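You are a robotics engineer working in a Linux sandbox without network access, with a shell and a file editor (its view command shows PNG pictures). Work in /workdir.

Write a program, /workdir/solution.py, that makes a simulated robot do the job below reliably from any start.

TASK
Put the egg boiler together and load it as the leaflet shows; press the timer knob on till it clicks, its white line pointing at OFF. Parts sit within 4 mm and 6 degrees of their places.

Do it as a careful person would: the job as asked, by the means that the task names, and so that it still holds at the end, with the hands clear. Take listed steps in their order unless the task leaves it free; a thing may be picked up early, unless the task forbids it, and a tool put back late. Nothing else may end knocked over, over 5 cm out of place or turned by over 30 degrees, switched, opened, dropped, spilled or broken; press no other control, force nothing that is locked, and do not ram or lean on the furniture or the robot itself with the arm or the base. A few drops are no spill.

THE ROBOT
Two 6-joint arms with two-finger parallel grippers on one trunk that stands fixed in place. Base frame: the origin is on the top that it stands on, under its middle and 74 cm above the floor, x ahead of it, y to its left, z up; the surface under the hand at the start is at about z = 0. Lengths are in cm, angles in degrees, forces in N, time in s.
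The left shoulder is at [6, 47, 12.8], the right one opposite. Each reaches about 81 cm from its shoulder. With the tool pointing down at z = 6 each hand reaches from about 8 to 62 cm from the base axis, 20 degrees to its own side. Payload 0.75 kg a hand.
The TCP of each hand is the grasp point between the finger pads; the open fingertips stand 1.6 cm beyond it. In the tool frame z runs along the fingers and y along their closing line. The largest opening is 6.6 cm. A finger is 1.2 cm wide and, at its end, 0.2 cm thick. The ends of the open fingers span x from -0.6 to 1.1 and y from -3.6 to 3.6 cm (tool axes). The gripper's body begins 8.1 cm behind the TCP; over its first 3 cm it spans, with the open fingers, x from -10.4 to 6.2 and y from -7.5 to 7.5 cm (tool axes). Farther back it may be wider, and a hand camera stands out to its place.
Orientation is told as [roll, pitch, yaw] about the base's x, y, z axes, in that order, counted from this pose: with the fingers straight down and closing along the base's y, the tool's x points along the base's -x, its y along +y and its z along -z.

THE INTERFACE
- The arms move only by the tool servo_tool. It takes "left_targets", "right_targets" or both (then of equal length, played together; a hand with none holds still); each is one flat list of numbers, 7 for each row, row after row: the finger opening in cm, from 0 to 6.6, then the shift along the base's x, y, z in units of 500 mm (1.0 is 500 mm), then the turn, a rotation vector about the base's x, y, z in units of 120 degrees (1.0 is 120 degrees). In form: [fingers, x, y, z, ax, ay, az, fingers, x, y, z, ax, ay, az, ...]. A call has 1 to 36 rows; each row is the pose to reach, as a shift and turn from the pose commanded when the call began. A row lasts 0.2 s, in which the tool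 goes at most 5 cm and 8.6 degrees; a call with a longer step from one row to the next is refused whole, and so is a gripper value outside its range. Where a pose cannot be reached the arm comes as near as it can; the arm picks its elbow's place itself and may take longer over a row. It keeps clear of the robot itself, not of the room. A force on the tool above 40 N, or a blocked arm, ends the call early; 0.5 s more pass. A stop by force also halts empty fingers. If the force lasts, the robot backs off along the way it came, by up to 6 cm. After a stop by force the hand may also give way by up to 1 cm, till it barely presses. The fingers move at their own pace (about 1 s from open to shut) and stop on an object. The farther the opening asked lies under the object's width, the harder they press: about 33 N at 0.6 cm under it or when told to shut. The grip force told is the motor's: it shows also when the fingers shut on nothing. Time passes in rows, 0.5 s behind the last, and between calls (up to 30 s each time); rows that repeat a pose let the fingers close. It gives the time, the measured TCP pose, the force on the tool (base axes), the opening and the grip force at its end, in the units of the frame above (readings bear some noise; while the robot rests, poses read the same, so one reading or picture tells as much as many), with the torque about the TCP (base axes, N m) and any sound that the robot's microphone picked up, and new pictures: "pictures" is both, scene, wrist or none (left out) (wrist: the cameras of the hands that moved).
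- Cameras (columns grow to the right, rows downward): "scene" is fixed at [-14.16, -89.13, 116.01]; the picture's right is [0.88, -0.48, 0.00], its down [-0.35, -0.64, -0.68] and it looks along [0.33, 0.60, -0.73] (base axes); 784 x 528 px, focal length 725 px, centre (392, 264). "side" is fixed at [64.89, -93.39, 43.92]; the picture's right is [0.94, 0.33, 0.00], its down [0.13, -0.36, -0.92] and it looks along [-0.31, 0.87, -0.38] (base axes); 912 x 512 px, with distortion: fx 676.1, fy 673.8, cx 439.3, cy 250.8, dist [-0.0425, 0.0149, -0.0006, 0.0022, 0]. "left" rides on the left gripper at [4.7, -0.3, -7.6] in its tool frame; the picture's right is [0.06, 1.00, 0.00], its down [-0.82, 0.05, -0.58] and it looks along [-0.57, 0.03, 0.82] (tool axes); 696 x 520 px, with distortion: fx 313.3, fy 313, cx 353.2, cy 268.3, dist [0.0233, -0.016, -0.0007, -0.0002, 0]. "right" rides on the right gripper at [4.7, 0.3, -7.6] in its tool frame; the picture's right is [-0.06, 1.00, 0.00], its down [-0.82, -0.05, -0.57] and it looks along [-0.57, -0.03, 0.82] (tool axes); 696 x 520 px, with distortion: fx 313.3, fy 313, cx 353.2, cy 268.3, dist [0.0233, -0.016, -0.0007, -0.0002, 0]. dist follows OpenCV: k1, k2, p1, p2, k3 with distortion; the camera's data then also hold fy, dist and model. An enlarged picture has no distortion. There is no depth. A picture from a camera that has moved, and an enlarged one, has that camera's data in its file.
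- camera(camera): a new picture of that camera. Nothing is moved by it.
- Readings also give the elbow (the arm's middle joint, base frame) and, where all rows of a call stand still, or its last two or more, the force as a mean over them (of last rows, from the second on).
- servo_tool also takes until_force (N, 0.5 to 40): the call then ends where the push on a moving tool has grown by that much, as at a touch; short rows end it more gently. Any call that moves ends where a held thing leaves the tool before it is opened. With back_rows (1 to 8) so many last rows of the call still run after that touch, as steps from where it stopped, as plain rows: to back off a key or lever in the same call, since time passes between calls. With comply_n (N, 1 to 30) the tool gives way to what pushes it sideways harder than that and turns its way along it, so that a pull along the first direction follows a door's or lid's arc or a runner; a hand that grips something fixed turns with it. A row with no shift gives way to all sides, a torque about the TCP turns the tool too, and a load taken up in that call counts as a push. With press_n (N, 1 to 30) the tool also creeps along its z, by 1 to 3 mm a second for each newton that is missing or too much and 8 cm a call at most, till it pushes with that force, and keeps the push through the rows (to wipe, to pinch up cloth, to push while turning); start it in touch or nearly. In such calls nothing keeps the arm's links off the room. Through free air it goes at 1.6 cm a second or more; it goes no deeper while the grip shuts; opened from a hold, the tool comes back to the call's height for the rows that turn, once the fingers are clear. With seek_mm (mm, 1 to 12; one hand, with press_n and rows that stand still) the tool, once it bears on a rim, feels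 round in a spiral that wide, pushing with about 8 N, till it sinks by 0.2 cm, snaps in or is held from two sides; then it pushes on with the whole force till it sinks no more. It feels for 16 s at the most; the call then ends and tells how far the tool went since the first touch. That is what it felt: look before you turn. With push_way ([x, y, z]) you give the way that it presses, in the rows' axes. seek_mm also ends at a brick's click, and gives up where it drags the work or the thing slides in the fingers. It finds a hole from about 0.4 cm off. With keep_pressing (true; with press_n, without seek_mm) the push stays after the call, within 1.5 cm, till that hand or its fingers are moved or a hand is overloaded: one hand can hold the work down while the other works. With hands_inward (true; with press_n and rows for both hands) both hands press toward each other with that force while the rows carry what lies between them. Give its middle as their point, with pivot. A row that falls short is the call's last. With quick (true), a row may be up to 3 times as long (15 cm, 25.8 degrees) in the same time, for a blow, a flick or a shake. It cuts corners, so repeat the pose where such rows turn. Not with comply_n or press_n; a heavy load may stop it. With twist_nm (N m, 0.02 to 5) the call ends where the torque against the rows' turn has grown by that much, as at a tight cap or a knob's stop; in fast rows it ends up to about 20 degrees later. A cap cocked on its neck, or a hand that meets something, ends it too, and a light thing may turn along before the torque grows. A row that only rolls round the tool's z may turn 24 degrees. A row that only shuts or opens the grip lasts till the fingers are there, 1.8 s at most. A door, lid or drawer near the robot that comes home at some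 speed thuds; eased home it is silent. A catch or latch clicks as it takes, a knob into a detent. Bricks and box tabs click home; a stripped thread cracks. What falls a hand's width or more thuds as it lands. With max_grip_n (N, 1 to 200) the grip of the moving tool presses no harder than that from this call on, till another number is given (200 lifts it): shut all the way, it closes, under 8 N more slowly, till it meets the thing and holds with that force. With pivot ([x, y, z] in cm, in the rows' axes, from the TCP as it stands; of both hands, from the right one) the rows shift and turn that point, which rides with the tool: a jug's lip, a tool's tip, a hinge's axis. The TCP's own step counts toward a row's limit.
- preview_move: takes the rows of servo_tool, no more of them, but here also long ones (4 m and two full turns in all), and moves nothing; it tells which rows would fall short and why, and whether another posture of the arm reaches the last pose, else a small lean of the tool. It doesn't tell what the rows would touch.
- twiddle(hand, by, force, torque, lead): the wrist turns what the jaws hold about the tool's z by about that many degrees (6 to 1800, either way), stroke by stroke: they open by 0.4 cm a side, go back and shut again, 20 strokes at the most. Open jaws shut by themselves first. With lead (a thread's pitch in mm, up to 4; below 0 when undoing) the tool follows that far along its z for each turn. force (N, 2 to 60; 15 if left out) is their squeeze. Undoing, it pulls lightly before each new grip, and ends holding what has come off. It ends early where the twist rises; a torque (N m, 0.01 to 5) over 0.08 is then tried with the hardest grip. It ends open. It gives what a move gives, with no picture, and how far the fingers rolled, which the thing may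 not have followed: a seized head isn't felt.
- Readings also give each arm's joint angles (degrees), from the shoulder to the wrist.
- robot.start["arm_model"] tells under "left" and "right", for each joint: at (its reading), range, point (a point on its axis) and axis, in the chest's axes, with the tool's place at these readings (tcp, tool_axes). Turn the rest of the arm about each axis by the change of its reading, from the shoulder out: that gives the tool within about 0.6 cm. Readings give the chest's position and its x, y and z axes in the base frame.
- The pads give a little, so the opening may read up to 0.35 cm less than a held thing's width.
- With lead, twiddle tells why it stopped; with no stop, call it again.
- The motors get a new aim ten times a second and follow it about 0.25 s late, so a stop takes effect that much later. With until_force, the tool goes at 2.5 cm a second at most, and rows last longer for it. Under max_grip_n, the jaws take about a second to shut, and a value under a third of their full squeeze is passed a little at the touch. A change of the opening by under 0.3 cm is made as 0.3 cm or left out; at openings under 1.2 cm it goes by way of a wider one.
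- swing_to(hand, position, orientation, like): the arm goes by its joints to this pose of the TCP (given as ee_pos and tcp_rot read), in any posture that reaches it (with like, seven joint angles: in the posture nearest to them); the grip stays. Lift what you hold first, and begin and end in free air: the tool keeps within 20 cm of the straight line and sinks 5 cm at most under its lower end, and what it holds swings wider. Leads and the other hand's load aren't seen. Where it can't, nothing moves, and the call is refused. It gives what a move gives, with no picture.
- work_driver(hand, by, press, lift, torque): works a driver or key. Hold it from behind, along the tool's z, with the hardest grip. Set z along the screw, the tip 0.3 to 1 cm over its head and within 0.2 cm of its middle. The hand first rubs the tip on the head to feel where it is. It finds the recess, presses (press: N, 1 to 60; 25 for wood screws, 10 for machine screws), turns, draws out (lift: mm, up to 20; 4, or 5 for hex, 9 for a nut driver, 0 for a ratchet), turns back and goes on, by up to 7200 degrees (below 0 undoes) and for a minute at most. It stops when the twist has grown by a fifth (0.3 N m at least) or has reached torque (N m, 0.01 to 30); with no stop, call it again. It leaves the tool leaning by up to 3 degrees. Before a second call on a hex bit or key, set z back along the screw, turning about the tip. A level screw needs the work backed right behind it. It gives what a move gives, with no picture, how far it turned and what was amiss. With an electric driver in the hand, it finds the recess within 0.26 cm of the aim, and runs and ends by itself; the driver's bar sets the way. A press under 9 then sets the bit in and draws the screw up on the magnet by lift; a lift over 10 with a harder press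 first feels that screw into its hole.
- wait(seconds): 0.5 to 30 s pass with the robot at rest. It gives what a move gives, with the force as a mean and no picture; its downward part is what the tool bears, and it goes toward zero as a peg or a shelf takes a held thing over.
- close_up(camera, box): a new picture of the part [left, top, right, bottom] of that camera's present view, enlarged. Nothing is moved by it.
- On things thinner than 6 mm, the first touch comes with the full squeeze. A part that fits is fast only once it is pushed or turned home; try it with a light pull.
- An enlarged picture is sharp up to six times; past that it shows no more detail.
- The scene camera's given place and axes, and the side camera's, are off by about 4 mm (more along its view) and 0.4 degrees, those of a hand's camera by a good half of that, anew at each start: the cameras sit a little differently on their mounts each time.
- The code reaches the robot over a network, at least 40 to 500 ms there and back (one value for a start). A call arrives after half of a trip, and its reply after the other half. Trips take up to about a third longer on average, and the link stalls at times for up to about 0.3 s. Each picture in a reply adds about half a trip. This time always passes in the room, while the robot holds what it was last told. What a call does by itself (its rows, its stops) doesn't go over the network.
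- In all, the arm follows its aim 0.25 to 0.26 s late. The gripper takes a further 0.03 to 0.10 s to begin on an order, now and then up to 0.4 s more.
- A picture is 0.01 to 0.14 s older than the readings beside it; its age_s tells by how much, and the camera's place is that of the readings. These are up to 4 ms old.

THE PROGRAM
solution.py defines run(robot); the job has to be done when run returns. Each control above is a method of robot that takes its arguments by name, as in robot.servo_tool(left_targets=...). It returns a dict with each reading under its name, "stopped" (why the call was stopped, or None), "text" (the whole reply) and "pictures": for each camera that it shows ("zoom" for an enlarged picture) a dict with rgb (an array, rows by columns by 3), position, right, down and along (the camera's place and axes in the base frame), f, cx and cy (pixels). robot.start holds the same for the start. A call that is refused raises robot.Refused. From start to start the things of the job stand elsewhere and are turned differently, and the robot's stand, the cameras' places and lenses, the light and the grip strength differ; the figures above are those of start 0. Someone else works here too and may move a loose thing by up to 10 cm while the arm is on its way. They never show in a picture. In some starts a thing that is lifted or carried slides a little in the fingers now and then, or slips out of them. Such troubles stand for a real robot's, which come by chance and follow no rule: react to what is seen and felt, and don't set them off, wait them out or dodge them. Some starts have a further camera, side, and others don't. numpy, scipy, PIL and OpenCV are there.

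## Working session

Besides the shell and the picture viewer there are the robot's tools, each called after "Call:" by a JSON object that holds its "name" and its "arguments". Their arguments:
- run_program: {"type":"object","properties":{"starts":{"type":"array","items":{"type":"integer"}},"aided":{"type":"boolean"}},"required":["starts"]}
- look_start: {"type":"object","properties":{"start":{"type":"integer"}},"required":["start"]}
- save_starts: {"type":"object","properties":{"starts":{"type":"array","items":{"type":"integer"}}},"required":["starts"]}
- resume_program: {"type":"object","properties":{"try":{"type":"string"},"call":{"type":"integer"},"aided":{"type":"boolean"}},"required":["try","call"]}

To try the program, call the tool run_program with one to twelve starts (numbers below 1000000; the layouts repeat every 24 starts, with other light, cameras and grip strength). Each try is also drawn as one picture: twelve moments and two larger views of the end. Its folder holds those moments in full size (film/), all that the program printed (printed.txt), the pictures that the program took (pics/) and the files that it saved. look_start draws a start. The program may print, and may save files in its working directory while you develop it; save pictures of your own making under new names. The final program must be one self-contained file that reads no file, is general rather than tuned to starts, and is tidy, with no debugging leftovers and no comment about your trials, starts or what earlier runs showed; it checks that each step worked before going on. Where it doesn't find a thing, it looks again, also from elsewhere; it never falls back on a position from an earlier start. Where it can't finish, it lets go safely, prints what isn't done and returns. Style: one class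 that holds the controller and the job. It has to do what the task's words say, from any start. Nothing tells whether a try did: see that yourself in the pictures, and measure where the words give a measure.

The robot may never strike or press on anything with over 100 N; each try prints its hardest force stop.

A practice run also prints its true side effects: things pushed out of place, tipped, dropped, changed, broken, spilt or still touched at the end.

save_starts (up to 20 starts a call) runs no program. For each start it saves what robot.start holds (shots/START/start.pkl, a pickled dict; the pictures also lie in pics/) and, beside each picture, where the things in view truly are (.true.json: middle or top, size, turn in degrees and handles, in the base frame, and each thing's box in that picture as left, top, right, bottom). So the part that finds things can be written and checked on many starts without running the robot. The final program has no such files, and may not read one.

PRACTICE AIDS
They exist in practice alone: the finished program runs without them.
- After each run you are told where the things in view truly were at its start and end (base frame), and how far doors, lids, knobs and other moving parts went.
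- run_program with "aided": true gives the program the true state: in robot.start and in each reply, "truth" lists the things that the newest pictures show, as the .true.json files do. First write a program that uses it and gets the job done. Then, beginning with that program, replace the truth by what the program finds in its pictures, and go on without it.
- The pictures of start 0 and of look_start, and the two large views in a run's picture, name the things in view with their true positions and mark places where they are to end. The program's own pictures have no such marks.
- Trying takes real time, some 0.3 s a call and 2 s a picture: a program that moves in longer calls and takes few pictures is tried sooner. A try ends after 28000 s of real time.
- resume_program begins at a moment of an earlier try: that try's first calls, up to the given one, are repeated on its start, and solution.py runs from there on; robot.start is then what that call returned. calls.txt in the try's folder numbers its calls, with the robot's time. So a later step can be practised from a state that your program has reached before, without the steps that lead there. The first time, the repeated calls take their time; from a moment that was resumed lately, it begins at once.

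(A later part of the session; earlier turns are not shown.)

```bash
cd /workdir; sed -n 860,1402p core.py
```

```text
        """The gripper's clearance at these tool poses. Only its fingertips may come near the boards."""
        cloud = gripper_cloud(opening)
        points = moved(poses, cloud)
        floor = np.interp(cloud[:, 2], (-3, 0, 1.6), (2.4, .3, -.5))
        return np.minimum(self.clearance(points, ignore), points[..., 2] - floor).min(-1)

    def held(self, hand):
        return next((name for name in self.known() if self.parent[name] == hand), None)

    def raised(self, hand, poses, lifts):
        """Joint readings for these poses when lifted, drawn in as far as the arm's reach needs."""
        poses = along(2, lifts) @ poses
        wrist = moved(poses, np.array([[0, 0, -self.links[2]]]))[:, 0] - self.shoulder[hand]
        return np.clip(self.solve(hand, rigid(-wrist * np.maximum(1 - 58 / norm(wrist), 0)[:, None]) @ poses),
                       *self.limits.T)

    def way(self, hand, T):
        """Joint waypoints to a pose that rise as far as is needed to clear everything, also what may have
        been moved unseen."""
        ends, load, best = np.array([self.pose(hand), T]), self.held(hand), (-np.inf, None)
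        other = moved(self.pose(other_of(hand)), np.array([(0, 0, -4), (-2, 0, -11), (0, 0, -20)]))
        for lifts in sorted(((a, b) for a in (0, 3, 7, 12, 20) for b in (0, 3, 7, 12, 20)), key=sum):
            waypoints = np.array([self.joints[hand], *self.raised(hand, ends, lifts)[np.array(lifts) > 0], self.solve(hand, T)])
            line = np.r_[waypoints[:1], self.paced(hand, waypoints, 1.5)]
            poses = self.chain(hand, line + self.offset[hand])[-1] @ self.local[hand]
            points, gaps = moved(poses, gripper_cloud(self.opening[hand])), self.room(poses, self.opening[hand])
            if load:
                carried = moved(poses @ self.local[load], SHAPES[kind_of(load)]["hull"])
                points, gaps = np.hstack([points, carried]), np.minimum(gaps, self.clearance(carried).min(1))
            gaps = np.minimum(gaps, norm(points[:, ::5, None] - other).min((1, 2)) - 8)
            from_ends, lowest = poses[:, None, :3, 3] - ends[:, :3, 3], points[..., 2].min(1)
            wanted = np.minimum(2, (np.minimum(gaps[[0, -1]], 1) - .2 + .25 * norm(from_ends)).min(1))
            floor = np.minimum(11, (lowest[[0, -1]] - .5 + .5 * norm(from_ends[..., :2])).min(1))
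            spare = min((gaps - wanted).min(), (lowest - floor).min() / 4)
            if spare > best[0] + .05:
                best = spare, waypoints
            if spare >= 0:
                break
        return best[1]

    def drive(self, hand, waypoints, pace, rest=1):
        through = self.follow(hand, self.paced(hand, waypoints, pace), rest)
        if self.reading["stopped"]:
            raise Setback(f"the {hand} arm was stopped: {self.reading['stopped']}")
        return through

    def travel(self, hand, T, pace=4):
        """Go to a pose by the joints; an arm that falls short on the way sets out again from there."""
        for _ in range(3):
            if self.drive(hand, self.way(hand, T), pace, 2):
                break

    def glide(self, hand, T, tolerance=.12, tries=5, pace=1.2):
        """Go a short way straight to a pose, and correct what is left until the tool is within the tolerance.
        Gives up, with False, where the tool comes to bear on something."""
        if self.miss(hand, T) > 7:
            raise Setback(f"the {hand} hand is not where it should be")
        for _ in range(tries):
            if self.miss(hand, T) > tolerance:
                self.drive(hand, self.straight(hand, self.pose(hand), T), pace)
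                if self.reading[hand + "_force"][2] > 11 and self.pose(hand)[2, 3] > T[2, 3] + .1:
                    return False
        return True

    def miss(self, hand, T):
        """How far the fingers, or the middle of what they hold, are from where they would be at T."""
        load, now = self.held(hand), self.pose(hand)
        point = self.local[load][:, 3] if load else np.array([0, 0, 1, 1])
        return max(norm(((now - T) @ point)[:3] * (1, 1, .6)), 3 * norm(turn_of(inv(T) @ now)))

    def fingers(self, hand, opening, force=200):
        self.opening[hand] = opening
        self.follow(hand, [self.joints[hand]], rest=2, max_grip_n=force)
        return self.reading[hand + "_gripper_width"]

    def park(self, hand):
        side = np.sign(self.shoulder[hand][1])
        T = rigid(self.shoulder[hand] + (20, -4 * side, 15)) @ about(2, -.2 * side) @ about(1, np.pi)
        if self.miss(hand, T) > 3:
            self.travel(hand, T)

    # ------------------------------------------------------------ planning

    def places(self, name):
        """The free places for the part. The one that it is at comes first, then the farthest from the
        arm, which would be hard to fill later."""
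        support, places = SEATS[kind_of(name)]
        at = {n: self.pose(n)[:3, 3] for n in self.known() if kind_of(n) == kind_of(name)}
        side = np.sign(sum(point[1] for n, point in at.items() if n not in self.done))
        shoulder = self.shoulder["left" if side > 0 else "right"]
        return sorted((p for p in moved(self.pose(support), np.array(places, float))
                       if all(norm(p - point) > 2 for n, point in at.items() if n != name)),
                      key=lambda p: (norm(p - at.get(name, 0)) > 2, -norm(p - shoulder)))

    def drift(self, kind, place):
        """How far the play of the parts under it has carried a place aside."""
        base = self.pose("base")
        offsets = moved(inv(base), place[None])[:, :2] - np.array(SEATS[kind][1])[:, :2]
        return base[:3, :2] @ offsets[norm(offsets).argmin()]

    def seats(self, name, place):
        """The poses in which the part may end at that place."""
        turns = SHAPES[kind_of(name)]["turns"] or 36
        poses = self.pose("base") @ about(2, np.arange(turns) * 2 * np.pi / turns)
        poses[:, :3, 3] = place
        return poses

    def stops(self, name):
        """Poses in which the part can be set down to be gripped anew: an egg leaning in a hole of its
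        rack, the knob turned round where it stands or before the base, where both hands reach it."""
        T, turns = self.pose(name), about(2, np.arange(0, 360, 20) * DEG)
        if kind_of(name) == "egg":
            leans = DEG * np.array([25, 45, 65, 90])
            leans = leans[(leans < max(lean_of(T) - 15 * DEG, 26 * DEG)) | (lean_of(T) > 75 * DEG)]
            tilted = along(0, -.5 * np.sin(1.75 * leans)) @ about(1, -leans) @ about(2, -np.arctan2(T[2, 1], T[2, 0]))
            return (rigid(self.places(name))[:, None, None] @ turns[:, None] @ tilted).reshape(-1, 4, 4)
        spots = [T[:3, 3]]
        if name == "knob":
            front = self.pose("base")[:3, 3] + [(-18, 0, 0), (-18, 4, 0), (-18, -4, 0)]
            spots += list(front[self.clearance(front + (0, 0, 1.5), [name]) > 2.5])
        return (rigid(spots)[:, None] @ turns).reshape(-1, 4, 4)

    def grasps(self, name, T):
        """Tool poses in the frame of a part that rests at T, and how much each is disliked. The fingers close
        on the level; so they may take a lying egg askew or by its ends."""
        grip = GRIPS[kind_of(name)]
        frame = along(2, grip.z)
        if kind_of(name) == "egg":
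            frame = inv(T) @ rigid((T @ frame)[:3, 3]) @ about(2, np.arctan2(T[1, 2], T[0, 2]))
        leans = np.linspace(-1, 1, 25)
        swing, lean, side = (a.ravel() for a in np.meshgrid(
            np.arange(0, 360, 10) * DEG, leans * (1 + np.abs(leans)) / 2 * grip.lean * DEG, np.unique([grip.r, -grip.r])))
        poses = frame @ about(2, swing) @ along(1, side) @ about(1, np.pi - lean) @ rigid((-.35, 0, grip.reach - 1.6))
        skew = np.abs(poses[:, 2, 1])
        dislike = 12 * np.minimum(skew, .55) ** 2
        for tried in self.tried:
            apart = norm(turn_of(T @ poses @ inv(tried))) / .4 + norm((T @ poses - tried)[:, :3, 3]) / 4
            dislike += 3 * np.exp(-apart ** 2)
        keep = (skew < .55) | (skew > .93)
        return poses[keep], dislike[keep]

    def awkwardness(self, hand, poses, above, behind):
        """The cost of gripping or letting go at these poses, and of the ways there from above and behind."""
        ways = sum(self.strain(hand, way, True) for way in (along(2, above) @ poses, poses @ along(2, -behind)))
        return self.strain(hand, poses) + .3 * ways + lean_of(poses @ about(1, np.pi)) ** 2 / 2 + 15 * poses[..., 2, 1] ** 2

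    def crowding(self, hand, name, T, opening):
        """The cost of a tool pose's nearness to other things, also on the ways there from behind and from
        above, and to the zone round the arm's foot that the robot keeps out of."""
        key = hand, opening, (T * 50).round().astype(int).tobytes()
        if key not in self.gaps:
            points = moved(self.chain(hand, self.solve(hand, T))[-1], gripper_cloud(6.6)) - self.shoulder[hand] * (1, 1, 0)
            gap = (norm(np.maximum(np.abs(points) - (3.2, 2.4, 3.9), 0)).min() - 8.3) / 1.3
            if gap > -.1:
                gap = min(gap, self.room(T @ along(2, [0, -2, -5]), opening, [name]).min())
            if gap > -.1:
                gap = min(gap, self.room(along(2, [0, 1.2, 2.4, 3.6]) @ T, GRIPS[kind_of(name)].width, [name]).min())
            self.gaps[key] = 4 * max(1 - gap, 0) ** 2 + 15 * max(.1 - gap, 0) if gap > -.1 else np.inf
        return self.gaps[key]

    def plans(self, name, T, goals, hands=HANDS, limit=20):
        """Yields (cost, hand, index of the goal, grasp) that take the part from T to a goal, the best first.
        Without T the part is in the hand already."""
        grip, ready = GRIPS[kind_of(name)], []
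        grasps, dislike = (inv(self.local[name])[None], 0) if T is None else self.grasps(name, T)
        places = goals[:, None] @ grasps
        cost = np.array([dislike + self.awkwardness(hand, places, grip.above, 4)
                         + (0 if T is None else self.awkwardness(hand, T @ grasps, 3, 6)) for hand in hands])
        for h, goal, grasp in zip(*np.unravel_index(np.argsort(cost, axis=None)[:(cost < limit).sum()], cost.shape)):
            total = cost[h, goal, grasp]
            while ready and ready[0][0] <= total:
                *best, index = heapq.heappop(ready)
                yield *best, grasps[index]
            if T is not None:
                total += self.crowding(hands[h], name, T @ grasps[grasp], grip.come)
            if total < limit:
                total += self.crowding(hands[h], name, places[goal, grasp], grip.go)
            if total < limit:
                heapq.heappush(ready, (total, hands[h], goal, grasp))
        yield from ((*best, grasps[index]) for *best, index in sorted(ready))

    def deepened(self, name, hand, grasp, goal):
        """The grasp pushed on as far as there is room, so that it still holds if the part slides a little."""
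        grip = GRIPS[kind_of(name)]
        depths = np.linspace(0, grip.deeper, 7)
        grasps = grasp @ along(2, depths)
        costs = [max(self.crowding(hand, name, self.pose(name) @ deeper, grip.come),
                     self.crowding(hand, name, goal @ deeper, grip.go)) for deeper in grasps]
        return grasps[np.argmin(costs - 6 * depths)]

    def route(self, name):
        """The next move for the part: (hand, grasp, stop), with no stop where it goes straight to its seat."""
        seats, stops, self.gaps, weighed = self.seats(name, self.places(name)[0]), self.stops(name), {}, {}
        (least, hand, k, grasp), stop = next(self.plans(name, self.pose(name), seats), (np.inf, None, 0, None)), None
        awkward = least > 4 and not self.fast(name)
        for cost, first_hand, j, first_grasp in self.plans(name, self.pose(name), stops) if awkward else ():
            if cost + 3 > least or np.isfinite(list(weighed.values())).sum() > 7:
                break
            if j not in weighed:
                onward = self.seats(name, stops[j, :3, 3]) if kind_of(name) == "egg" else seats
                weighed[j] = next(self.plans(name, stops[j], onward, limit=14), (np.inf,))[0]
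                if cost + weighed[j] + 2 < least:
                    least, hand, grasp, stop = cost + weighed[j] + 2, first_hand, first_grasp, stops[j]
        if not hand:
            raise Setback(f"no grasp brings the {name} to its place")
        return hand, self.deepened(name, hand, grasp, seats[k] if stop is None else stop), stop

    # ------------------------------------------------------------ the job

    def scan(self, camera):
        """Track the loose parts in a whole picture, and search it for those that are missing."""
        view = self.picture(camera)
        for name in sorted(PARTS, key=lambda n: (n not in self.local, "rack" not in n)):
            if name not in self.local:
                if name != "dish" or "base" in self.local:  # the base's bare floor looks like the dish
                    self.discover(view, name)
            elif name in self.known() and not self.parent[name] and self.shown(view, name) > .9:
                before = self.snapshot()
                seen = self.look(camera, name) if kind_of(name) == "egg" else self.track(view, name)
                if seen == 0 and not self.discover(view, name):
                    self.restore(before)

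    def survey(self):
        """Look the table over with both hands, which also calibrates them; each time from other sides."""
        turn, self.surveys = (0, 30, -30)[self.surveys % 3], self.surveys + 1
        for hand in HANDS:
            self.park(hand)
        for hand in HANDS:
            side = np.sign(self.shoulder[hand][1])
            for x, y, slant, swing in ((37, 0, 25, 15), (27, 22, 5, 0), (23, 38, 0, 45), (46, 36, 15, -45),
                                       (44, 16, 25, 0), (50, 2, 35, -45)):
                self.travel(hand, self.viewpoint(hand, np.array([x, y * side, 0]), 38, (slant + abs(turn) / 2) * DEG,
                                                 (swing + turn) * side * DEG))
                if y == 0 and not turn:
                    self.find_fingers(hand)
                self.scan(hand)
            self.park(hand)

    def locate(self, name):
        """Find a part anew: from above its last place and from two sides, then all over the table."""
        if name in self.known():
            near = self.middle(name)
            hand = min(HANDS, key=lambda h: norm(self.pose(h)[:3, 3] - near) + norm(self.shoulder[h] - near))
            near[2] = min(near[2], 6 * (norm(near[:2] - self.middle("base")[:2]) < 12))
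            self.forget(name)
            for slant, swing in ((10, 0), (30, 45), (30, -45)):
                self.travel(hand, self.viewpoint(hand, near, 38, slant * DEG, swing * DEG))
                if self.discover(self.picture(hand), name):
                    return
        self.survey()
        if name not in self.local:
            raise Setback(f"the {name} is nowhere to be seen")

    def watch(self, like, *names):
        """Track parts like this one, and what they are to rest on, with both hands' cameras. Gives for
        each how well the better picture shows it."""
        support = SEATS[kind_of(like)][0]
        seen = dict.fromkeys(("base", support, *names), 0)
        self.unsettle(support, .01 if support == "base" else .06)
        for hand in HANDS:
            view = self.picture(hand, self.hull(*seen))
            seen = {name: max(best, view and self.track(view, name) or 0) for name, best in seen.items()}
        return seen

    def look_out(self, hand, target, span, slant):
        T = self.viewpoint(hand, target + (0, 0, 2), span, slant * DEG)
        if self.miss(hand, T) > 4:
            self.travel(hand, T)

    def stand_by(self, hand, name, goal):
        """Have the other hand watch the boiler, or keep out of the way if this one's goal is on its side."""
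        support, places = SEATS[kind_of(name)]
        middle = moved(self.pose(support), np.array(places, float)).mean(0)
        if (goal[1, 3] - middle[1]) * np.sign(self.shoulder[hand][1]) > -7:
            self.look_out(other_of(hand), middle, 36, 55)
        else:
            self.park(other_of(hand))

    def approach(self, name):
        """Bring a hand before the part, planning anew until a close look bears the plan out."""
        for _ in range(5):
            hand, grasp, stop = self.route(name)
            self.hand, planned = hand, self.pose(name)
            self.tried.append(planned @ grasp)
            self.stand_by(hand, name, planned)
            self.travel(hand, planned @ grasp @ along(2, -6))
            self.unsettle(name, .1)
            if not self.look(hand, name):
                self.locate(name)
            elif norm(turn_of(inv(planned) @ self.pose(name))) < 8 * DEG and norm((planned - self.pose(name))[:3, 3]) < 1.5:
                return hand, grasp, stop
            else:
                self.tried.pop()
        raise Setback(f"the {name} is not seen from close by")

    def gripping(self, hand, name):
        over = self.reading[hand + "_gripper_width"] - GRIPS[kind_of(name)].width
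        return -.6 < over < (1.7 if kind_of(name) == "egg" else .6)

    def pick(self, name, hand, grasp):
        """Take the part up with this grasp and learn how it lies in the fingers."""
        grip = GRIPS[kind_of(name)]
        self.opening[hand] = grip.come
        self.begun.add(name)
        self.glide(hand, self.pose(name) @ grasp @ along(2, -2.5), .25)
        self.unsettle(name, .05)
        if not self.look(hand, name):
            raise Setback(f"the {name} is not where it was")
        self.glide(hand, self.pose(name) @ grasp)
        if self.miss(hand, self.pose(name) @ grasp) > .5:
            raise Setback(f"the hand does not get to the {name}")
        self.fingers(hand, 0, grip.force)
        if not self.gripping(hand, name):
            raise Setback(f"the fingers missed the {name}")
        T = self.source = self.pose(name)
        T = self.pose(hand) @ along(1, -(inv(self.pose(hand)) @ T @ grasp)[1, 3]) @ inv(self.pose(hand)) @ T
        self.put(name, T, hand, (1.5 if name == "knob" else 3) * DEG, .15, grasp[:3, 3])
        self.votes.pop(name, None)
        if not self.fast(name):
            self.glide(hand, along(2, 3) @ self.pose(hand), 1)
        self.look(hand, name)

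    def place(self, name, hand, stop):
        """Carry the held part to its seat, or to a stop on the way there, and let go of it."""
        kind, self.gaps = kind_of(name), {}
        grip, support, place = GRIPS[kind], SEATS[kind][0], self.places(name)[0]
        if stop is None:  # the part's own play makes up for some of its place's drift
            goals = self.seats(name, place - self.drift(kind, place) * (0 if kind == "egg" else .4))
        else:
            goals = stop[None]
        plan = next(self.plans(name, None, along(2, .3) @ goals, [hand]), None)
        if not plan:
            raise Setback(f"the {name} cannot be brought to its place")
        seat, pressed = inv(self.pose(support)) @ goals[plan[2]], name == "knob" and stop is None
        hover, tolerance = (0, .07) if kind in ("egg", "knob") else (.15, .15)

        def aim(height, aside=(0, 0)):
            return rigid((*aside, height)) @ self.pose(support) @ seat @ inv(self.local[name])

        def check():
            """Tells how far the part's highest corner is over its place."""
            self.unsettle(name, .05)
            seen = self.watch(name, name)
            if not seen[name] or not self.gripping(hand, name):
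                raise Setback(f"the {name} is not seen in the fingers")
            if not seen["base"] and not seen[support]:
                raise Setback("the boiler is not where it was")
            return (self.hull(name) - moved(self.pose(support) @ seat, SHAPES[kind]["hull"]))[:, 2].max()

        def lower(aside):
            free = self.glide(hand, aim(grip.enters + 1), .3, 1, .6)
            check()
            if not (free and self.glide(hand, aim(grip.enters, aside), .1, 5, .6)):
                raise Setback(f"something is in the way of the {name}")
            self.glide(hand, aim(max(hover, .1), aside), 0, 1, .6)
            if pressed:
                self.press(hand, aim(0, aside), 7)
            return check() < .45 + hover + .1 * (kind == "egg")

        if not self.fast(name):
            self.travel(hand, aim(grip.above), grip.pace)
            self.stand_by(hand, name, goals[plan[2]])
            check()
            if not any(lower(aside) for aside in PROBES):
                raise Setback(f"the {name} does not go in")
        self.glide(hand, aim(hover), tolerance, 2 if hover else 4, .6)
        self.put(name, self.pose(support) @ seat, support, 2 * DEG, (.2, .2, .1))
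        if kind == "egg":
            self.put(name, self.pose(name), support, (.1, .1, .01), .06 if stop is None else .3, (0, 0, -.65))
            self.votes[name] = 6. * (AXES @ self.pose(name)[:3, 2] < .9)
        self.let_go(hand, max(grip.go, self.reading[hand + "_gripper_width"] + .5))

    def press(self, hand, T, force):
        """Push straight down at the pose T with about this force, and ease off again. Each joint is aimed
        as far beyond as its softness needs, so that nothing is pushed sideways."""
        q = self.solve(hand, T)
        frames = self.chain(hand, q)
        tip = moved(frames[-1], TIP[None])[0]
        levers = np.array([np.cross(F[:3, axis], tip - F[:3, 3])[2] for F, axis in zip(frames, JOINT_AXES)])
        shares = np.r_[np.linspace(0, 1, 7), 1, 1, 1, np.linspace(1, 0, 5)]
        self.follow(hand, q - shares[:, None] * force * levers / self.stiffness)

    def press_home(self):
        """Press on the knob's top with the shut fingers, as upright as the arm can, harder each time till it clicks."""
        top = moved(self.pose("knob"), np.array([[0, 0, 1.8]]))[0]
        leans, rolls = (a.ravel() for a in np.meshgrid(np.arange(0, 41, 4) * DEG, np.arange(0, 360, 15) * DEG))
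        choices = []
        for hand in HANDS:
            heading = np.arctan2(*(top - self.shoulder[hand])[1::-1])
            poses = rigid(top) @ about(2, heading) @ about(1, np.pi - leans) @ about(2, rolls) @ rigid(-TIP)
            cost = (self.strain(hand, poses) + self.strain(hand, along(2, 4) @ poses, True) + 5 * leans ** 2
                    + 5 * np.abs(poses[:, 2, 0]) + 8 * np.maximum(1 - self.room(poses, 0, ["knob"]), 0) ** 2)
            choices.append((cost.min() + .3 * (hand != self.hand), hand, inv(self.pose("knob")) @ poses[cost.argmin()]))
        _, self.hand, touch = min(choices)
        hand = self.hand
        self.stand_by(hand, "knob", self.pose("knob"))
        self.travel(hand, along(2, 4) @ self.pose("knob") @ touch)
        self.watch("knob", "knob")
        T = self.pose("knob") @ touch
        self.fingers(hand, 0)
        for force in (25, 35, 45, 55):
            if not self.clicked:
                self.glide(hand, along(2, .8) @ T, .15)
                self.glide(hand, along(2, .1) @ T, .15, 2, .6)
                self.press(hand, T, force)
        self.glide(hand, along(2, 3) @ T, 1)
        self.opening[hand] = 6.6

    def fast(self, name):
        """Whether this is the knob and has clicked on, so that it may be turned but not lifted."""
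        return name == "knob" and self.clicked

    def loose(self, name):
        return name == "knob" and not self.clicked

    def let_go(self, hand, opening):
        self.fingers(hand, min(opening, 6.6))
        self.glide(hand, self.pose(hand) @ along(2, -4), 1, 2)
        self.opening[hand] = 6.6

    def put_back(self, hand):
        """After a setback, set down what is still held where it came from, and draw the hand back."""
        name = self.held(hand)
        if name and self.gripping(hand, name) and not self.fast(name):
            self.glide(hand, along(2, 3) @ self.pose(hand), 1, 1)
            self.stand_by(hand, name, self.source)
            self.travel(hand, along(2, 3) @ self.source @ inv(self.local[name]), GRIPS[kind_of(name)].pace)
            self.glide(hand, along(2, .2) @ self.source @ inv(self.local[name]), .2, 2, .6)
        if name:
            self.put_loose(name, self.pose(name))
        if self.opening[hand] < 6.6:
            self.let_go(hand, GRIPS[kind_of(name)].come if name else self.reading[hand + "_gripper_width"] + 2)

    def move(self, name):
        """Bring the part to its place, or a step nearer to it, and see where it has come to rest."""
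        hand, grasp, stop = self.approach(name)
        self.pick(name, hand, grasp)
        self.place(name, hand, stop)
        self.review(name, hand)
        if self.loose(name) and self.misfit(name) < .8:
            self.press_home()
            self.review(name, self.hand)

    def review(self, name, hand):
        """Look at the boiler and the parts of this kind on it, from further sides if one doesn't show."""
        names = [n for n in self.known() if kind_of(n) == kind_of(name) and self.parent[n]]
        self.done -= set(names)
        for other in names:
            if other != name:
                self.loosen(other, (.03, .03, 0), .01, (0, 0, -.65))
        unseen, target = ["base", *names], np.mean([self.pose(n)[:3, 3] for n in names or ["base"]], 0)
        for span, slant in ((28, 30), (34, 55), (32, 5)):
            if unseen:
                self.look_out(hand, target, span, slant)
                seen = self.watch(name, *names)
                unseen = [n for n in unseen if seen[n] <= (n != "base") * (self.enough(n) + .1)]
        for other in unseen:
            self.locate(other)

    def recover(self, name):
        """After a setback, free the hand and see where the part, the boiler and its top layer are."""
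        self.put_back(self.hand)
        if "base" not in self.local:
            self.locate("base")
        self.locate(name)
        self.review(name, self.hand)
        beneath = self.beneath(kind_of(name))
        if beneath and beneath[-1] != SEATS[kind_of(name)][0]:
            self.done -= set(beneath)
            for other in beneath:
                self.unsettle(other, .3)
            self.review(beneath[-1], self.hand)

    def beneath(self, kind):
        """The parts put in last before this kind, with their rack, while they can still be got at."""
        before = kind_of(PARTS[PARTS.index(parts_of(kind)[0]) - 1])
        covered = any(self.parent.get(name) not in (None, *HANDS) for name in parts_of(kind))
        if before == "base" or covered and kind not in ("egg", "cup"):
            return []
        return [SEATS[before][0]] * (before in ("egg", "cup")) + parts_of(before)

    def misfit(self, name):
        """How far the part is from its place, on what it rests on and on the base, where 1 is the 4 mm
        or 6 degrees that are allowed. A rack's holes count too."""
        if name not in self.known() or self.parent[name] in (None, *HANDS):
            return np.inf
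        kind, T, place = kind_of(name), self.pose(name), self.places(name)[0]
        seats = self.seats(name, place)
        turn = norm(turn_of(inv(T) @ seats)).min() if SHAPES[kind]["turns"] else lean_of(inv(seats[0]) @ T)
        off = self.middle(name) - moved(seats[0], SHAPES[kind]["middle"][None])[0]
        offs = [off] + [off + self.drift(kind, place)] * (kind != "egg")
        if "rack" in name:
            load = name.split()[0]
            offs += [self.drift(load, hole) for hole in moved(T, np.array(SEATS[load][1]))]
        return max(norm(np.array(offs)).max() / .4, turn / (6 * DEG))

    def install(self, kind):
        """Seat all the parts of one kind, and again what has come out of place under them. The margin
        asked for shrinks with each further try. Eggs that lie come first, while there is room to raise them."""
        names, troubled, self.tried, surveys = parts_of(kind), None, [], self.surveys
        while True:
            for other in [] if troubled else self.beneath(kind):
                if self.misfit(other) > (1.3 if other == "ring" else 1) or self.loose(other):
                    self.install(kind_of(other))
                self.done.add(other)
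            self.done -= set(names)
            self.done |= {n for n in names if self.misfit(n) < min(.55 + .1 * self.tries[n], .9) and not self.loose(n)}
            left = [n for n in names if n not in self.done]
            if not troubled and not left:
                return
            name = troubled or max(left, key=lambda n: 99 if n not in self.known() else
                                   50 * (lean_of(self.pose(n)) > .3) - norm(self.middle(n) - self.middle("base")))
            self.tries[name] += 1
            if self.tries[name] > 12 or name not in self.known() and self.surveys > surveys + 2:
                self.done.discard(name)
                raise Setback(f"the {name} could not be seated")
            try:
                if troubled or name not in self.known():
                    self.recover(name)
                else:
                    self.move(name)
                troubled = None
            except Exception as setback:
                print(f"Trying again: {setback}.")
                troubled = name

    def assemble(self):
        for kind in SEATS:
            if not any(kind_of(name) == kind for name in self.done):
                self.install(kind)

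    def run(self):
        for step in (self.survey, self.assemble, lambda: self.put_back(self.hand), *(partial(self.park, h) for h in HANDS)):
            try:
                step()
            except Exception as setback:
                print(f"Stopping: {setback}.")
        left = [name for name in PARTS[1:] if name not in self.done]
        print("Not in place: " + ", ".join(left) + "." if left else "The egg boiler is put together and loaded.")


def run(robot):
    EggBoilerJob(robot).run()
```

Call:
{"name": "run_program", "arguments": {"starts": [15,41,29,30,13,9,16,34], "aided": true}}

```text
start 15: the program ran to its end; ended at 673 s after 470 calls; force stops 0; side effects: none; picture: runs/024_start15/film.png
truly, at the start (base frame, cm): egg boiler base middle [36.4, -0.3, 3.9], turned -92.0 degrees; water dish middle [26.1, -37.6, 1.6], turned -33.0 degrees; red egg rack middle [28.6, 20.3, 3.4], turned -92.0 degrees; white egg middle [15.8, 36.4, 2.9], turned -93.0 degrees; white egg middle [25.3, 45.5, 3.7], turned 3.0 degrees; white egg middle [15.4, 21.7, 2.9], turned 129.0 degrees; white egg middle [31.8, 34.3, 4.3], turned -92.0 degrees; steam ring middle [53.9, 40.8, 3.9], turned 165.0 degrees; white cup rack middle [29.3, -19.8, 3.1], turned -90.0 degrees; poaching cup middle [40.2, 16.1, 2.2], turned 4.0 degrees; poaching cup middle [48.9, 20.5, 2.2], turned 79.0 degrees; boiler lid middle [54.8, -36.1, 4.9], turned -102.0 degrees; timer knob middle [49.0, -12.7, 1.7], turned -40.0 degrees; green drying board middle [37.1, 28.5, 1.2], turned -92.0 degrees; green drying board middle [37.5, -28.0, 0.4], turned -90.0 degrees; egg boiler leaflet middle [66.6, 0.7, 13.3], turned -89.0 degrees
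truly, at the end (base frame, cm): egg boiler base middle [36.3, -0.3, 3.9], turned -93.0 degrees; water dish middle [38.9, -0.4, 4.8], turned -45.0 degrees; red egg rack middle [38.7, -0.3, 9.6], turned -93.0 degrees; white egg middle [42.0, 2.6, 9.2], turned 38.0 degrees; white egg middle [35.8, 2.9, 9.2], turned -35.0 degrees; white egg middle [41.6, -3.6, 9.1], turned 117.0 degrees; white egg middle [35.5, -3.2, 9.2], turned 64.0 degrees; steam ring middle [38.8, -0.4, 10.4], turned 144.0 degrees; white cup rack middle [38.9, -0.4, 15.3], turned -93.0 degrees; poaching cup middle [38.7, -4.5, 13.6], turned 33.0 degrees; poaching cup middle [39.1, 3.7, 13.6], turned 56.0 degrees; boiler lid middle [38.8, -0.3, 17.2], turned -62.0 degrees; timer knob middle [28.1, 0.1, 3.9], turned -93.0 degrees; red napkin middle [30.8, -57.2, 2.1], its own corners [[31.3, -55.2, 0.1], [40.4, -59.6, 0.2], [37.1, -49.0, 0.1], [20.7, -53.4, 0.1]], 33% lying open; green drying board middle [37.1, 28.5, 1.2], turned -92.0 degrees; green drying board middle [37.5, -28.0, 0.4], turned -90.0 degrees
.67 TRUE [ 0.   -0.13 17.2 ] tilt 0 yaw 31.0
[469 z181] travel left [25.99 43.01 27.8 ] q [-12. -18.  97.   0. 101.  -1.] miss [ 0.25  0.14 -0.15] 4.1s cpu 0.0
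[470 z181] travel right [ 25.99 -42.99  27.8 ] q [ 10. -20.  97.   3. 104.  -1.] miss [ 0.6   0.03 -0.45] 3.4s cpu 0.0
The egg boiler is put together and loaded.
offsets {'left': array([ 0.56,  0.07, -0.22, -0.47, -0.76,  1.87]), 'right': array([ 1.09,  0.42, -0.7 , -2.25, -2.72,  1.31])}
real 1023 s {'servo_tool': 707, 'close_up': 183}

start 41: the program ran to its end; ended at 919 s after 530 calls; force stops 0; side effects: none; picture: runs/024_start41/film.png
truly, at the start (base frame, cm): egg boiler base middle [35.8, -0.2, 3.9], turned 83.0 degrees; water dish middle [27.5, -38.0, 1.6], turned -90.0 degrees; red egg rack middle [29.3, 19.5, 3.4], turned -90.0 degrees; white egg middle [15.1, 35.3, 2.2], turned -83.0 degrees; white egg middle [31.9, 40.4, 4.3], turned -90.0 degrees; white egg middle [17.6, 28.8, 2.9], turned -29.0 degrees; white egg middle [31.9, 33.6, 4.3], turned -90.0 degrees; steam ring middle [48.4, 41.0, 4.1], turned -118.0 degrees; white cup rack middle [29.3, -19.8, 3.1], turned -90.0 degrees; poaching cup middle [40.8, 20.0, 2.2], turned 174.0 degrees; poaching cup middle [50.0, 15.5, 2.2], turned -90.0 degrees; boiler lid middle [50.7, -32.1, 5.0], turned -170.0 degrees; timer knob middle [51.0, -19.4, 1.7], turned -82.0 degrees; green drying board middle [37.5, 28.0, 1.2], turned -90.0 degrees; green drying board middle [37.5, -28.0, 0.4], turned -90.0 degrees; egg boiler leaflet middle [66.6, 1.4, 13.3], turned -89.0 degrees
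truly, at the end (base frame, cm): egg boiler base middle [35.7, -0.2, 3.9], turned 82.0 degrees; water dish middle [33.2, 0.0, 4.8], turned -57.0 degrees; red egg rack middle [33.1, 0.1, 9.6], turned -98.0 degrees; white egg middle [35.7, -3.5, 9.2], turned -29.0 degrees; white egg middle [30.4, 3.6, 9.2], turned -149.0 degrees; white egg middle [36.6, 2.7, 9.2], turned -88.0 degrees; white egg middle [29.6, -2.6, 9.1], turned -38.0 degrees; steam ring middle [33.2, 0.0, 10.4], turned -173.0 degrees; white cup rack middle [33.3, 0.1, 15.3], turned -99.0 degrees; poaching cup middle [32.8, -3.9, 13.6], turned 96.0 degrees; poaching cup middle [33.9, 4.2, 13.6], turned -131.0 degrees; boiler lid middle [33.4, 0.0, 17.2], turned -127.0 degrees; timer knob middle [43.9, -1.3, 3.9], turned 81.0 degrees; red napkin middle [30.8, -57.2, 2.1], its own corners [[31.3, -55.2, 0.1], [40.4, -59.6, 0.2], [37.1, -49.0, 0.1], [20.7, -53.4, 0.1]], 33% lying open; green drying board middle [37.5, 28.0, 1.2], turned -90.0 degrees; green drying board middle [37.5, -28.0, 0.4], turned -90.0 degrees
52 TRUE [ 0.19 -0.12 17.2 ] tilt 0 yaw 151.0
[529 z221] travel left [26.   43.01 27.81] q [-12. -17.  96.   0. 101.   5.] miss [ 0.08  0.16 -0.23] 4.8s cpu 0.0
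[530 z221] travel right [ 26.   -42.99  27.81] q [ 13. -18.  97.  -2.  99.  -3.] miss [ 0.36 -0.03 -0.49] 3.7s cpu 0.0
The egg boiler is put together and loaded.
offsets {'left': array([ 0.04, -0.14,  0.09, -0.27,  0.29, -5.27]), 'right': array([-1.29,  0.05, -0.58,  1.82,  2.58,  3.05])}
real 1483 s {'servo_tool': 993, 'close_up': 272}

start 29: the program ran to its end; ended at 868 s after 531 calls; force stops 0; side effects: none; picture: runs/024_start29/film.png
truly, at the start (base frame, cm): egg boiler base middle [36.4, -0.1, 3.9], turned -93.0 degrees; water dish middle [25.8, -38.4, 1.6], turned -88.0 degrees; red egg rack middle [29.3, 19.5, 3.4], turned -90.0 degrees; white egg middle [16.1, 37.1, 2.2], turned -89.0 degrees; white egg middle [31.9, 40.4, 4.3], turned -90.0 degrees; white egg middle [16.5, 29.7, 2.9], turned 33.0 degrees; white egg middle [31.9, 33.6, 4.3], turned -90.0 degrees; steam ring middle [50.4, 41.3, 4.0], turned -142.0 degrees; white cup rack middle [26.8, -20.2, 3.1], turned -88.0 degrees; poaching cup middle [43.5, 21.0, 2.2], turned -90.0 degrees; poaching cup middle [50.0, 15.5, 2.2], turned -90.0 degrees; boiler lid middle [50.5, -42.3, 4.7], turned 118.0 degrees; timer knob middle [37.6, -17.1, 1.7], turned -13.0 degrees; red napkin middle [30.8, -57.2, 2.1], its own corners [[31.3, -55.2, 0.1], [40.4, -59.6, 0.2], [37.1, -49.0, 0.1], [20.7, -53.4, 0.1]], 33% lying open; green drying board middle [35.4, -28.0, 0.4], turned -88.0 degrees; green drying board middle [37.5, 28.0, 1.2], turned -90.0 degrees
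truly, at the end (base frame, cm): egg boiler base middle [36.4, 0.0, 3.9], turned -93.0 degrees; water dish middle [38.9, -0.1, 4.8], turned -101.0 degrees; red egg rack middle [39.0, -0.2, 9.6], turned -92.0 degrees; white egg middle [42.0, -3.4, 9.1], turned 58.0 degrees; white egg middle [36.0, 3.0, 9.2], turned -164.0 degrees; white egg middle [42.2, 2.8, 9.2], turned -1.0 degrees; white egg middle [35.8, -3.2, 9.2], turned -36.0 degrees; steam ring middle [38.9, -0.1, 10.4], turned -175.0 degrees; white cup rack middle [38.9, 0.0, 15.3], turned -92.0 degrees; poaching cup middle [39.0, 4.2, 13.6], turned -114.0 degrees; poaching cup middle [38.8, -4.0, 13.6], turned -131.0 degrees; boiler lid middle [39.0, -0.1, 17.2], turned 175.0 degrees; timer knob middle [28.1, 0.4, 3.9], turned -93.0 degrees; red napkin middle [30.8, -57.2, 2.1], its own corners [[31.3, -55.2, 0.1], [40.4, -59.6, 0.2], [37.1, -49.0, 0.1], [20.7, -53.4, 0.1]], 33% lying open; green drying board middle [35.4, -28.0, 0.4], turned -88.0 degrees; green drying board middle [37.5, 28.0, 1.2], turned -90.0 degrees
41 TRUE [-0.1  -0.04 17.2 ] tilt 0 yaw -92.0
[530 z215] travel left [25.99 43.   27.81] q [-10. -19.  96.  -4. 102.  -2.] miss [ 0.26 -0.1  -0.78] 4.4s cpu 0.0
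[531 z215] travel right [ 25.99 -43.    27.81] q [ 10. -20.  97.   1. 101.   0.] miss [ 0.63  0.28 -0.66] 3.5s cpu 0.0
The egg boiler is put together and loaded.
offsets {'left': array([-1.57,  0.6 , -0.29,  4.19, -0.74,  2.19]), 'right': array([ 0.48,  0.36, -0.6 , -1.39,  0.05, -0.17])}
real 1420 s {'servo_tool': 938, 'close_up': 260}

start 30: the program ran to its end; ended at 628 s after 422 calls; force stops 0; side effects: none; picture: runs/024_start30/film.png
truly, at the start (base frame, cm): egg boiler base middle [39.2, 4.6, 3.9], turned -87.0 degrees; water dish middle [26.6, -32.4, 1.6], turned -90.0 degrees; red egg rack middle [29.3, 24.5, 3.4], turned -90.0 degrees; white egg middle [17.2, 34.3, 2.2], turned 55.0 degrees; white egg middle [31.9, 45.4, 4.3], turned -90.0 degrees; white egg middle [17.3, 24.5, 2.9], turned -172.0 degrees; white egg middle [31.9, 38.6, 4.3], turned -90.0 degrees; steam ring middle [52.2, 46.9, 3.9], turned -63.0 degrees; white cup rack middle [28.5, -14.3, 3.1], turned -90.0 degrees; poaching cup middle [41.9, 26.5, 2.2], turned 114.0 degrees; poaching cup middle [50.0, 20.5, 2.2], turned -90.0 degrees; boiler lid middle [52.2, -35.6, 4.8], turned 52.0 degrees; timer knob middle [47.0, -15.4, 1.7], turned 105.0 degrees; green drying board middle [37.5, 33.0, 1.2], turned -90.0 degrees; green drying board middle [36.6, -22.5, 0.4], turned -90.0 degrees; egg boiler leaflet middle [65.6, 10.4, 13.3], turned -91.0 degrees
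truly, at the end (base frame, cm): egg boiler base middle [39.3, 4.7, 3.9], turned -87.0 degrees; water dish middle [41.8, 4.7, 4.8], turned -48.0 degrees; red egg rack middle [41.9, 4.8, 9.6], turned -87.0 degrees; white egg middle [45.2, 1.8, 9.2], turned 111.0 degrees; white egg middle [38.7, 7.7, 9.2], turned -166.0 degrees; white egg middle [39.0, 1.5, 9.2], turned -99.0 degrees; white egg middle [44.9, 8.0, 9.2], turned -138.0 degrees; steam ring middle [41.8, 4.8, 10.4], turned -99.0 degrees; white cup rack middle [41.9, 4.9, 15.3], turned -87.0 degrees; poaching cup middle [41.6, 9.0, 13.6], turned 87.0 degrees; poaching cup middle [42.2, 0.9, 13.6], turned -128.0 degrees; boiler lid middle [42.0, 4.8, 17.2], turned 125.0 degrees; timer knob middle [31.0, 4.2, 3.9], turned -86.0 degrees; red napkin middle [30.8, -52.1, 2.1], its own corners [[31.3, -50.2, 0.1], [40.4, -54.5, 0.2], [37.2, -44.0, 0.1], [20.7, -48.4, 0.1]], 33% lying open; green drying board middle [37.5, 33.0, 1.2], turned -90.0 degrees; green drying board middle [36.6, -22.5, 0.4], turned -90.0 degrees
53 TRUE [-0.2   0.04 17.2 ] tilt 0 yaw -148.0
[421 z166] travel left [26.   42.99 27.82] q [-10. -18.  96.   0. 101.   2.] miss [ 0.09 -0.26 -0.5 ] 4.2s cpu 0.0
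[422 z166] travel right [ 26.   -43.01  27.82] q [ 11. -18.  95.   1. 101.   3.] miss [ 0.33 -0.02 -1.  ] 3.6s cpu 0.0
The egg boiler is put together and loaded.
offsets {'left': array([-0.17,  0.07, -0.25, -0.4 , -0.08, -0.35]), 'right': array([ 0.29, -0.05, -0.2 , -1.55,  1.11, -1.82])}
real 970 s {'servo_tool': 666, 'close_up': 176}

start 13: the program ran to its end; ended at 518 s after 285 calls; force stops 0; side effects: eb egg1 broken; picture: runs/024_start13/film.png
truly, at the start (base frame, cm): egg boiler base middle [37.3, 0.7, 3.9], turned -92.0 degrees; water dish middle [26.8, -35.1, 1.6], turned 8.0 degrees; red egg rack middle [29.3, 19.5, 3.4], turned -90.0 degrees; white egg middle [25.1, 40.4, 4.3], turned -90.0 degrees; white egg middle [29.6, 49.5, 2.3], turned -6.0 degrees; white egg middle [16.2, 33.1, 2.9], turned 165.0 degrees; white egg middle [31.9, 33.6, 4.3], turned -90.0 degrees; steam ring middle [54.8, 36.4, 4.1], turned -1.0 degrees; white cup rack middle [26.6, -18.3, 3.1], turned -90.0 degrees; poaching cup middle [41.6, 17.8, 2.2], turned 111.0 degrees; poaching cup middle [50.0, 15.5, 2.2], turned -90.0 degrees; boiler lid middle [50.5, -38.6, 4.8], turned 84.0 degrees; timer knob middle [37.1, -13.4, 1.7], turned 15.0 degrees; red napkin middle [30.8, -57.2, 2.1], its own corners [[31.3, -55.2, 0.1], [40.4, -59.6, 0.2], [37.1, -49.0, 0.1], [20.7, -53.4, 0.1]], 33% lying open; green drying board middle [34.8, -26.5, 0.4], turned -90.0 degrees; green drying board middle [37.5, 28.0, 1.2], turned -90.0 degrees
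truly, at the end (base frame, cm): egg boiler base middle [37.3, 0.7, 3.9], turned -92.0 degrees; water dish middle [39.9, 0.7, 4.8], turned 95.0 degrees; red egg rack middle [39.8, 0.7, 9.6], turned -92.0 degrees; white egg middle [25.1, 40.4, 4.3], turned -90.0 degrees; white egg middle [-819.3, -7.4, -6073.2], turned 1.0 degrees; white egg middle [16.2, 33.1, 2.9], turned 165.0 degrees; white egg middle [31.9, 33.6, 4.3], turned -90.0 degrees; steam ring middle [54.8, 36.4, 4.1], turned -1.0 degrees; white cup rack middle [26.6, -18.3, 3.1], turned -90.0 degrees; poaching cup middle [41.6, 17.8, 2.2], turned 111.0 degrees; poaching cup middle [50.0, 15.5, 2.2], turned -90.0 degrees; boiler lid middle [50.5, -38.6, 4.8], turned 84.0 degrees; timer knob middle [29.0, 1.0, 3.9], turned -89.0 degrees; red napkin middle [30.8, -57.2, 2.1], its own corners [[31.3, -55.2, 0.1], [40.4, -59.6, 0.2], [37.1, -49.0, 0.1], [20.7, -53.4, 0.1]], 33% lying open; green drying board middle [34.8, -26.5, 0.4], turned -90.0 degrees; green drying board middle [37.5, 28.0, 1.2], turned -90.0 degrees
 0.37, 0.35] 
[285 z140] travel right [ 26.01 -43.    27.8 ] q [ 13. -18.  96.  -3.  99.   4.] miss [ 0.34 -0.07 -0.3 ] 5.4s cpu 0.0
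[285 z140] MISSING egg 2
Trying again: the egg 2 is nowhere to be seen.
Stopping: the egg 2 could not be seated.
Not in place: egg 1, egg 2, egg 3, egg 4, ring, cup rack, cup 1, cup 2, lid.
offsets {'left': array([-0.08,  0.  , -0.1 ,  0.6 ,  2.7 , -3.11]), 'right': array([-1.05, -0.41,  0.32,  2.88,  2.18, -2.98])}
real 673 s {'servo_tool': 369, 'close_up': 146}

start 9: the program ran to its end; ended at 597 s after 417 calls; force stops 0; side effects: none; picture: runs/024_start9/film.png
truly, at the start (base frame, cm): egg boiler base middle [37.4, -5.0, 3.9], turned -93.0 degrees; water dish middle [25.4, -43.0, 1.6], turned -88.0 degrees; red egg rack middle [29.3, 14.5, 3.4], turned -90.0 degrees; white egg middle [16.7, 32.4, 2.9], turned 3.0 degrees; white egg middle [33.2, 43.8, 2.2], turned 172.0 degrees; white egg middle [25.1, 28.6, 4.3], turned -90.0 degrees; white egg middle [31.9, 28.6, 4.3], turned -90.0 degrees; steam ring middle [49.9, 29.8, 4.2], turned 3.0 degrees; white cup rack middle [26.6, -24.8, 3.1], turned -88.0 degrees; poaching cup middle [40.9, 10.5, 2.2], turned 91.0 degrees; poaching cup middle [50.0, 10.5, 2.2], turned -90.0 degrees; boiler lid middle [44.9, -37.9, 5.0], turned 173.0 degrees; timer knob middle [40.0, -22.2, 1.7], turned -4.0 degrees; green drying board middle [37.5, 23.0, 1.2], turned -90.0 degrees; green drying board middle [35.0, -32.7, 0.4], turned -88.0 degrees; egg boiler leaflet middle [66.9, -7.2, 13.3], turned -88.0 degrees
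truly, at the end (base frame, cm): egg boiler base middle [37.4, -5.0, 3.9], turned -93.0 degrees; water dish middle [40.0, -5.1, 4.8], turned -52.0 degrees; red egg rack middle [39.9, -5.0, 9.6], turned -94.0 degrees; white egg middle [37.1, -1.7, 9.2], turned -142.0 degrees; white egg middle [42.8, -8.3, 9.1], turned -34.0 degrees; white egg middle [43.2, -2.1, 9.2], turned -113.0 degrees; white egg middle [36.6, -7.9, 9.2], turned 137.0 degrees; steam ring middle [39.9, -5.1, 10.4], turned -52.0 degrees; white cup rack middle [40.0, -5.0, 15.3], turned -94.0 degrees; poaching cup middle [39.7, -9.1, 13.6], turned 29.0 degrees; poaching cup middle [40.2, -0.9, 13.6], turned -104.0 degrees; boiler lid middle [39.9, -5.2, 17.2], turned -153.0 degrees; timer knob middle [29.1, -4.5, 3.9], turned -91.0 degrees; green drying board middle [35.0, -32.7, 0.4], turned -88.0 degrees; red napkin middle [30.8, -62.2, 2.1], its own corners [[31.3, -60.2, 0.1], [40.4, -64.6, 0.2], [37.1, -54.0, 0.1], [20.7, -58.4, 0.1]], 33% lying open; green drying board middle [37.5, 23.0, 1.2], turned -90.0 degrees
.44 TRUE [-0.01  0.07 17.2 ] tilt 0 yaw -60.0
[416 z171] travel left [26.01 42.99 27.8 ] q [-10. -19.  96.  -3. 104.  -2.] miss [ 0.21 -0.07 -0.82] 3.9s cpu 0.0
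[417 z171] travel right [ 26.01 -43.01  27.8 ] q [ 11. -19.  97.   1. 101.  -0.] miss [ 0.48  0.15 -0.6 ] 3.2s cpu 0.0
The egg boiler is put together and loaded.
offsets {'left': array([-1.5 ,  0.43, -0.8 ,  3.06, -2.34,  1.85]), 'right': array([-0.16,  0.26, -0.41, -0.72, -0.1 ,  0.5 ])}
real 949 s {'servo_tool': 650, 'close_up': 176}

start 16: the program ran to its end; ended at 900 s after 465 calls; force stops 0; side effects: none; picture: runs/024_start16/film.png
truly, at the start (base frame, cm): egg boiler base middle [36.0, -4.1, 3.9], turned -92.0 degrees; water dish middle [29.7, -41.9, 1.6], turned 106.0 degrees; red egg rack middle [29.3, 14.5, 3.4], turned -90.0 degrees; white egg middle [17.2, 38.6, 2.9], turned -141.0 degrees; white egg middle [26.8, 44.0, 2.3], turned -14.0 degrees; white egg middle [15.5, 18.0, 2.9], turned -47.0 degrees; white egg middle [31.9, 28.6, 4.3], turned -90.0 degrees; steam ring middle [44.0, 33.5, 4.2], turned -89.0 degrees; white cup rack middle [32.7, -26.7, 3.1], turned 87.0 degrees; poaching cup middle [43.5, 16.0, 2.2], turned -90.0 degrees; poaching cup middle [50.0, 10.5, 2.2], turned -90.0 degrees; boiler lid middle [54.0, -40.7, 4.9], turned -130.0 degrees; timer knob middle [52.3, -10.6, 0.9], turned -80.0 degrees; green drying board middle [37.5, 23.0, 1.2], turned -90.0 degrees; green drying board middle [36.3, -33.1, 0.4], turned -89.0 degrees; red napkin middle [30.8, -62.2, 2.1], its own corners [[31.3, -60.2, 0.1], [40.4, -64.6, 0.2], [37.1, -54.0, 0.1], [20.7, -58.4, 0.1]], 33% lying open
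truly, at the end (base frame, cm): egg boiler base middle [36.0, -4.1, 3.9], turned -92.0 degrees; water dish middle [38.6, -4.2, 4.8], turned 122.0 degrees; red egg rack middle [38.4, -4.1, 9.6], turned -92.0 degrees; white egg middle [35.4, -0.9, 9.2], turned 66.0 degrees; white egg middle [41.4, -7.3, 9.2], turned -166.0 degrees; white egg middle [35.2, -7.1, 9.2], turned -110.0 degrees; white egg middle [41.6, -1.1, 9.1], turned -152.0 degrees; steam ring middle [38.5, -4.2, 10.4], turned -154.0 degrees; white cup rack middle [38.4, -4.2, 15.3], turned 88.0 degrees; poaching cup middle [38.6, -0.1, 13.6], turned -112.0 degrees; poaching cup middle [38.2, -8.3, 13.6], turned -142.0 degrees; boiler lid middle [38.6, -4.3, 17.2], turned -81.0 degrees; timer knob middle [27.7, -3.9, 3.9], turned -91.0 degrees; green drying board middle [36.3, -33.1, 0.4], turned -89.0 degrees; red napkin middle [30.8, -62.2, 2.1], its own corners [[31.3, -60.2, 0.1], [40.4, -64.6, 0.2], [37.1, -54.0, 0.1], [20.7, -58.4, 0.1]], 33% lying open; green drying board middle [37.5, 23.0, 1.2], turned -90.0 degrees
.32 TRUE [-0.11  0.11 17.2 ] tilt 0 yaw 11.0
[464 z192] travel left [25.99 43.   27.81] q [-12. -19.  97.   0. 101.   0.] miss [ 0.4   0.14 -0.73] 5.4s cpu 0.0
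[465 z192] travel right [ 25.99 -43.    27.81] q [ 10. -19.  97.   3. 101.  -1.] miss [ 0.43  0.25 -0.62] 3.5s cpu 0.0
The egg boiler is put together and loaded.
offsets {'left': array([ 0.13,  0.12, -0.48, -0.46,  0.04, -0.18]), 'right': array([ 0.91,  0.52, -0.5 , -3.1 ,  0.2 ,  1.06])}
real 1286 s {'servo_tool': 871, 'close_up': 272}

start 34: the program ran to its end; ended at 441 s after 249 calls; force stops 12, the hardest at 63 N; side effects: eb egg0 is still touched; picture: runs/024_start34/film.png
truly, at the start (base frame, cm): egg boiler base middle [38.9, -1.9, 3.9], turned -91.0 degrees; water dish middle [26.5, -38.5, 1.6], turned -90.0 degrees; red egg rack middle [29.1, 19.6, 3.4], turned -91.0 degrees; white egg middle [18.8, 44.6, 2.0], turned -110.0 degrees; white egg middle [34.2, 48.4, 2.2], turned -154.0 degrees; white egg middle [25.1, 33.7, 4.3], turned -91.0 degrees; white egg middle [31.9, 33.6, 4.3], turned -91.0 degrees; steam ring middle [50.9, 43.7, 3.9], turned 77.0 degrees; white cup rack middle [28.4, -20.3, 3.1], turned -90.0 degrees; poaching cup middle [43.3, 20.9, 2.2], turned -91.0 degrees; poaching cup middle [49.8, 15.3, 2.2], turned -91.0 degrees; boiler lid middle [53.6, -34.9, 5.0], turned 100.0 degrees; timer knob middle [39.9, -15.5, 1.7], turned -107.0 degrees; green drying board middle [37.4, 28.0, 1.2], turned -91.0 degrees; red napkin middle [30.8, -57.2, 2.1], its own corners [[31.3, -55.2, 0.1], [40.4, -59.6, 0.2], [37.1, -49.0, 0.1], [20.7, -53.4, 0.1]], 33% lying open; green drying board middle [36.6, -28.5, 0.4], turned -90.0 degrees
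truly, at the end (base frame, cm): egg boiler base middle [38.8, -2.0, 3.9], turned -90.0 degrees; water dish middle [41.4, -2.0, 4.8], turned -110.0 degrees; red egg rack middle [41.4, -2.1, 9.6], turned -89.0 degrees; white egg middle [25.4, 43.1, 27.9], turned -108.0 degrees; white egg middle [44.6, -5.1, 9.2], turned 134.0 degrees; white egg middle [25.2, 33.7, 4.3], turned -91.0 degrees; white egg middle [32.0, 33.6, 4.3], turned -91.0 degrees; steam ring middle [50.9, 43.7, 3.9], turned 77.0 degrees; white cup rack middle [28.4, -20.3, 3.1], turned -90.0 degrees; poaching cup middle [43.4, 20.9, 2.2], turned -91.0 degrees; poaching cup middle [49.8, 15.3, 2.2], turned -91.0 degrees; boiler lid middle [53.6, -34.9, 5.0], turned 100.0 degrees; timer knob middle [30.5, -2.0, 3.9], turned -93.0 degrees; red napkin middle [30.8, -57.2, 2.1], its own corners [[31.3, -55.2, 0.1], [40.4, -59.6, 0.2], [37.1, -49.0, 0.1], [20.7, -53.4, 0.1]], 33% lying open; green drying board middle [36.6, -28.5, 0.4], turned -90.0 degrees; green drying board middle [37.5, 28.0, 1.2], turned -91.0 degrees
ow the measured one.
[248 z91] travel left [26.   43.01 27.79] q [-12. -19.  97.   1. 101.  -0.] miss [ 0.7  -0.21 -0.15] 2.9s cpu 0.0
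[249 z91] travel right [ 26.   -42.99  27.79] q [ 13. -19.  97.  -3. 102.   2.] miss [ 0.38 -0.2  -0.14] 3.3s cpu 0.0
Not in place: egg 1, egg 2, egg 3, ring, cup rack, cup 1, cup 2, lid.
offsets {'left': array([ 1.07,  0.09, -0.17, -1.15,  1.02,  0.79]), 'right': array([-0.92,  0.09, -0.17,  3.12, -1.  , -1.62])}
real 660 s {'servo_tool': 419, 'close_up': 102}
```

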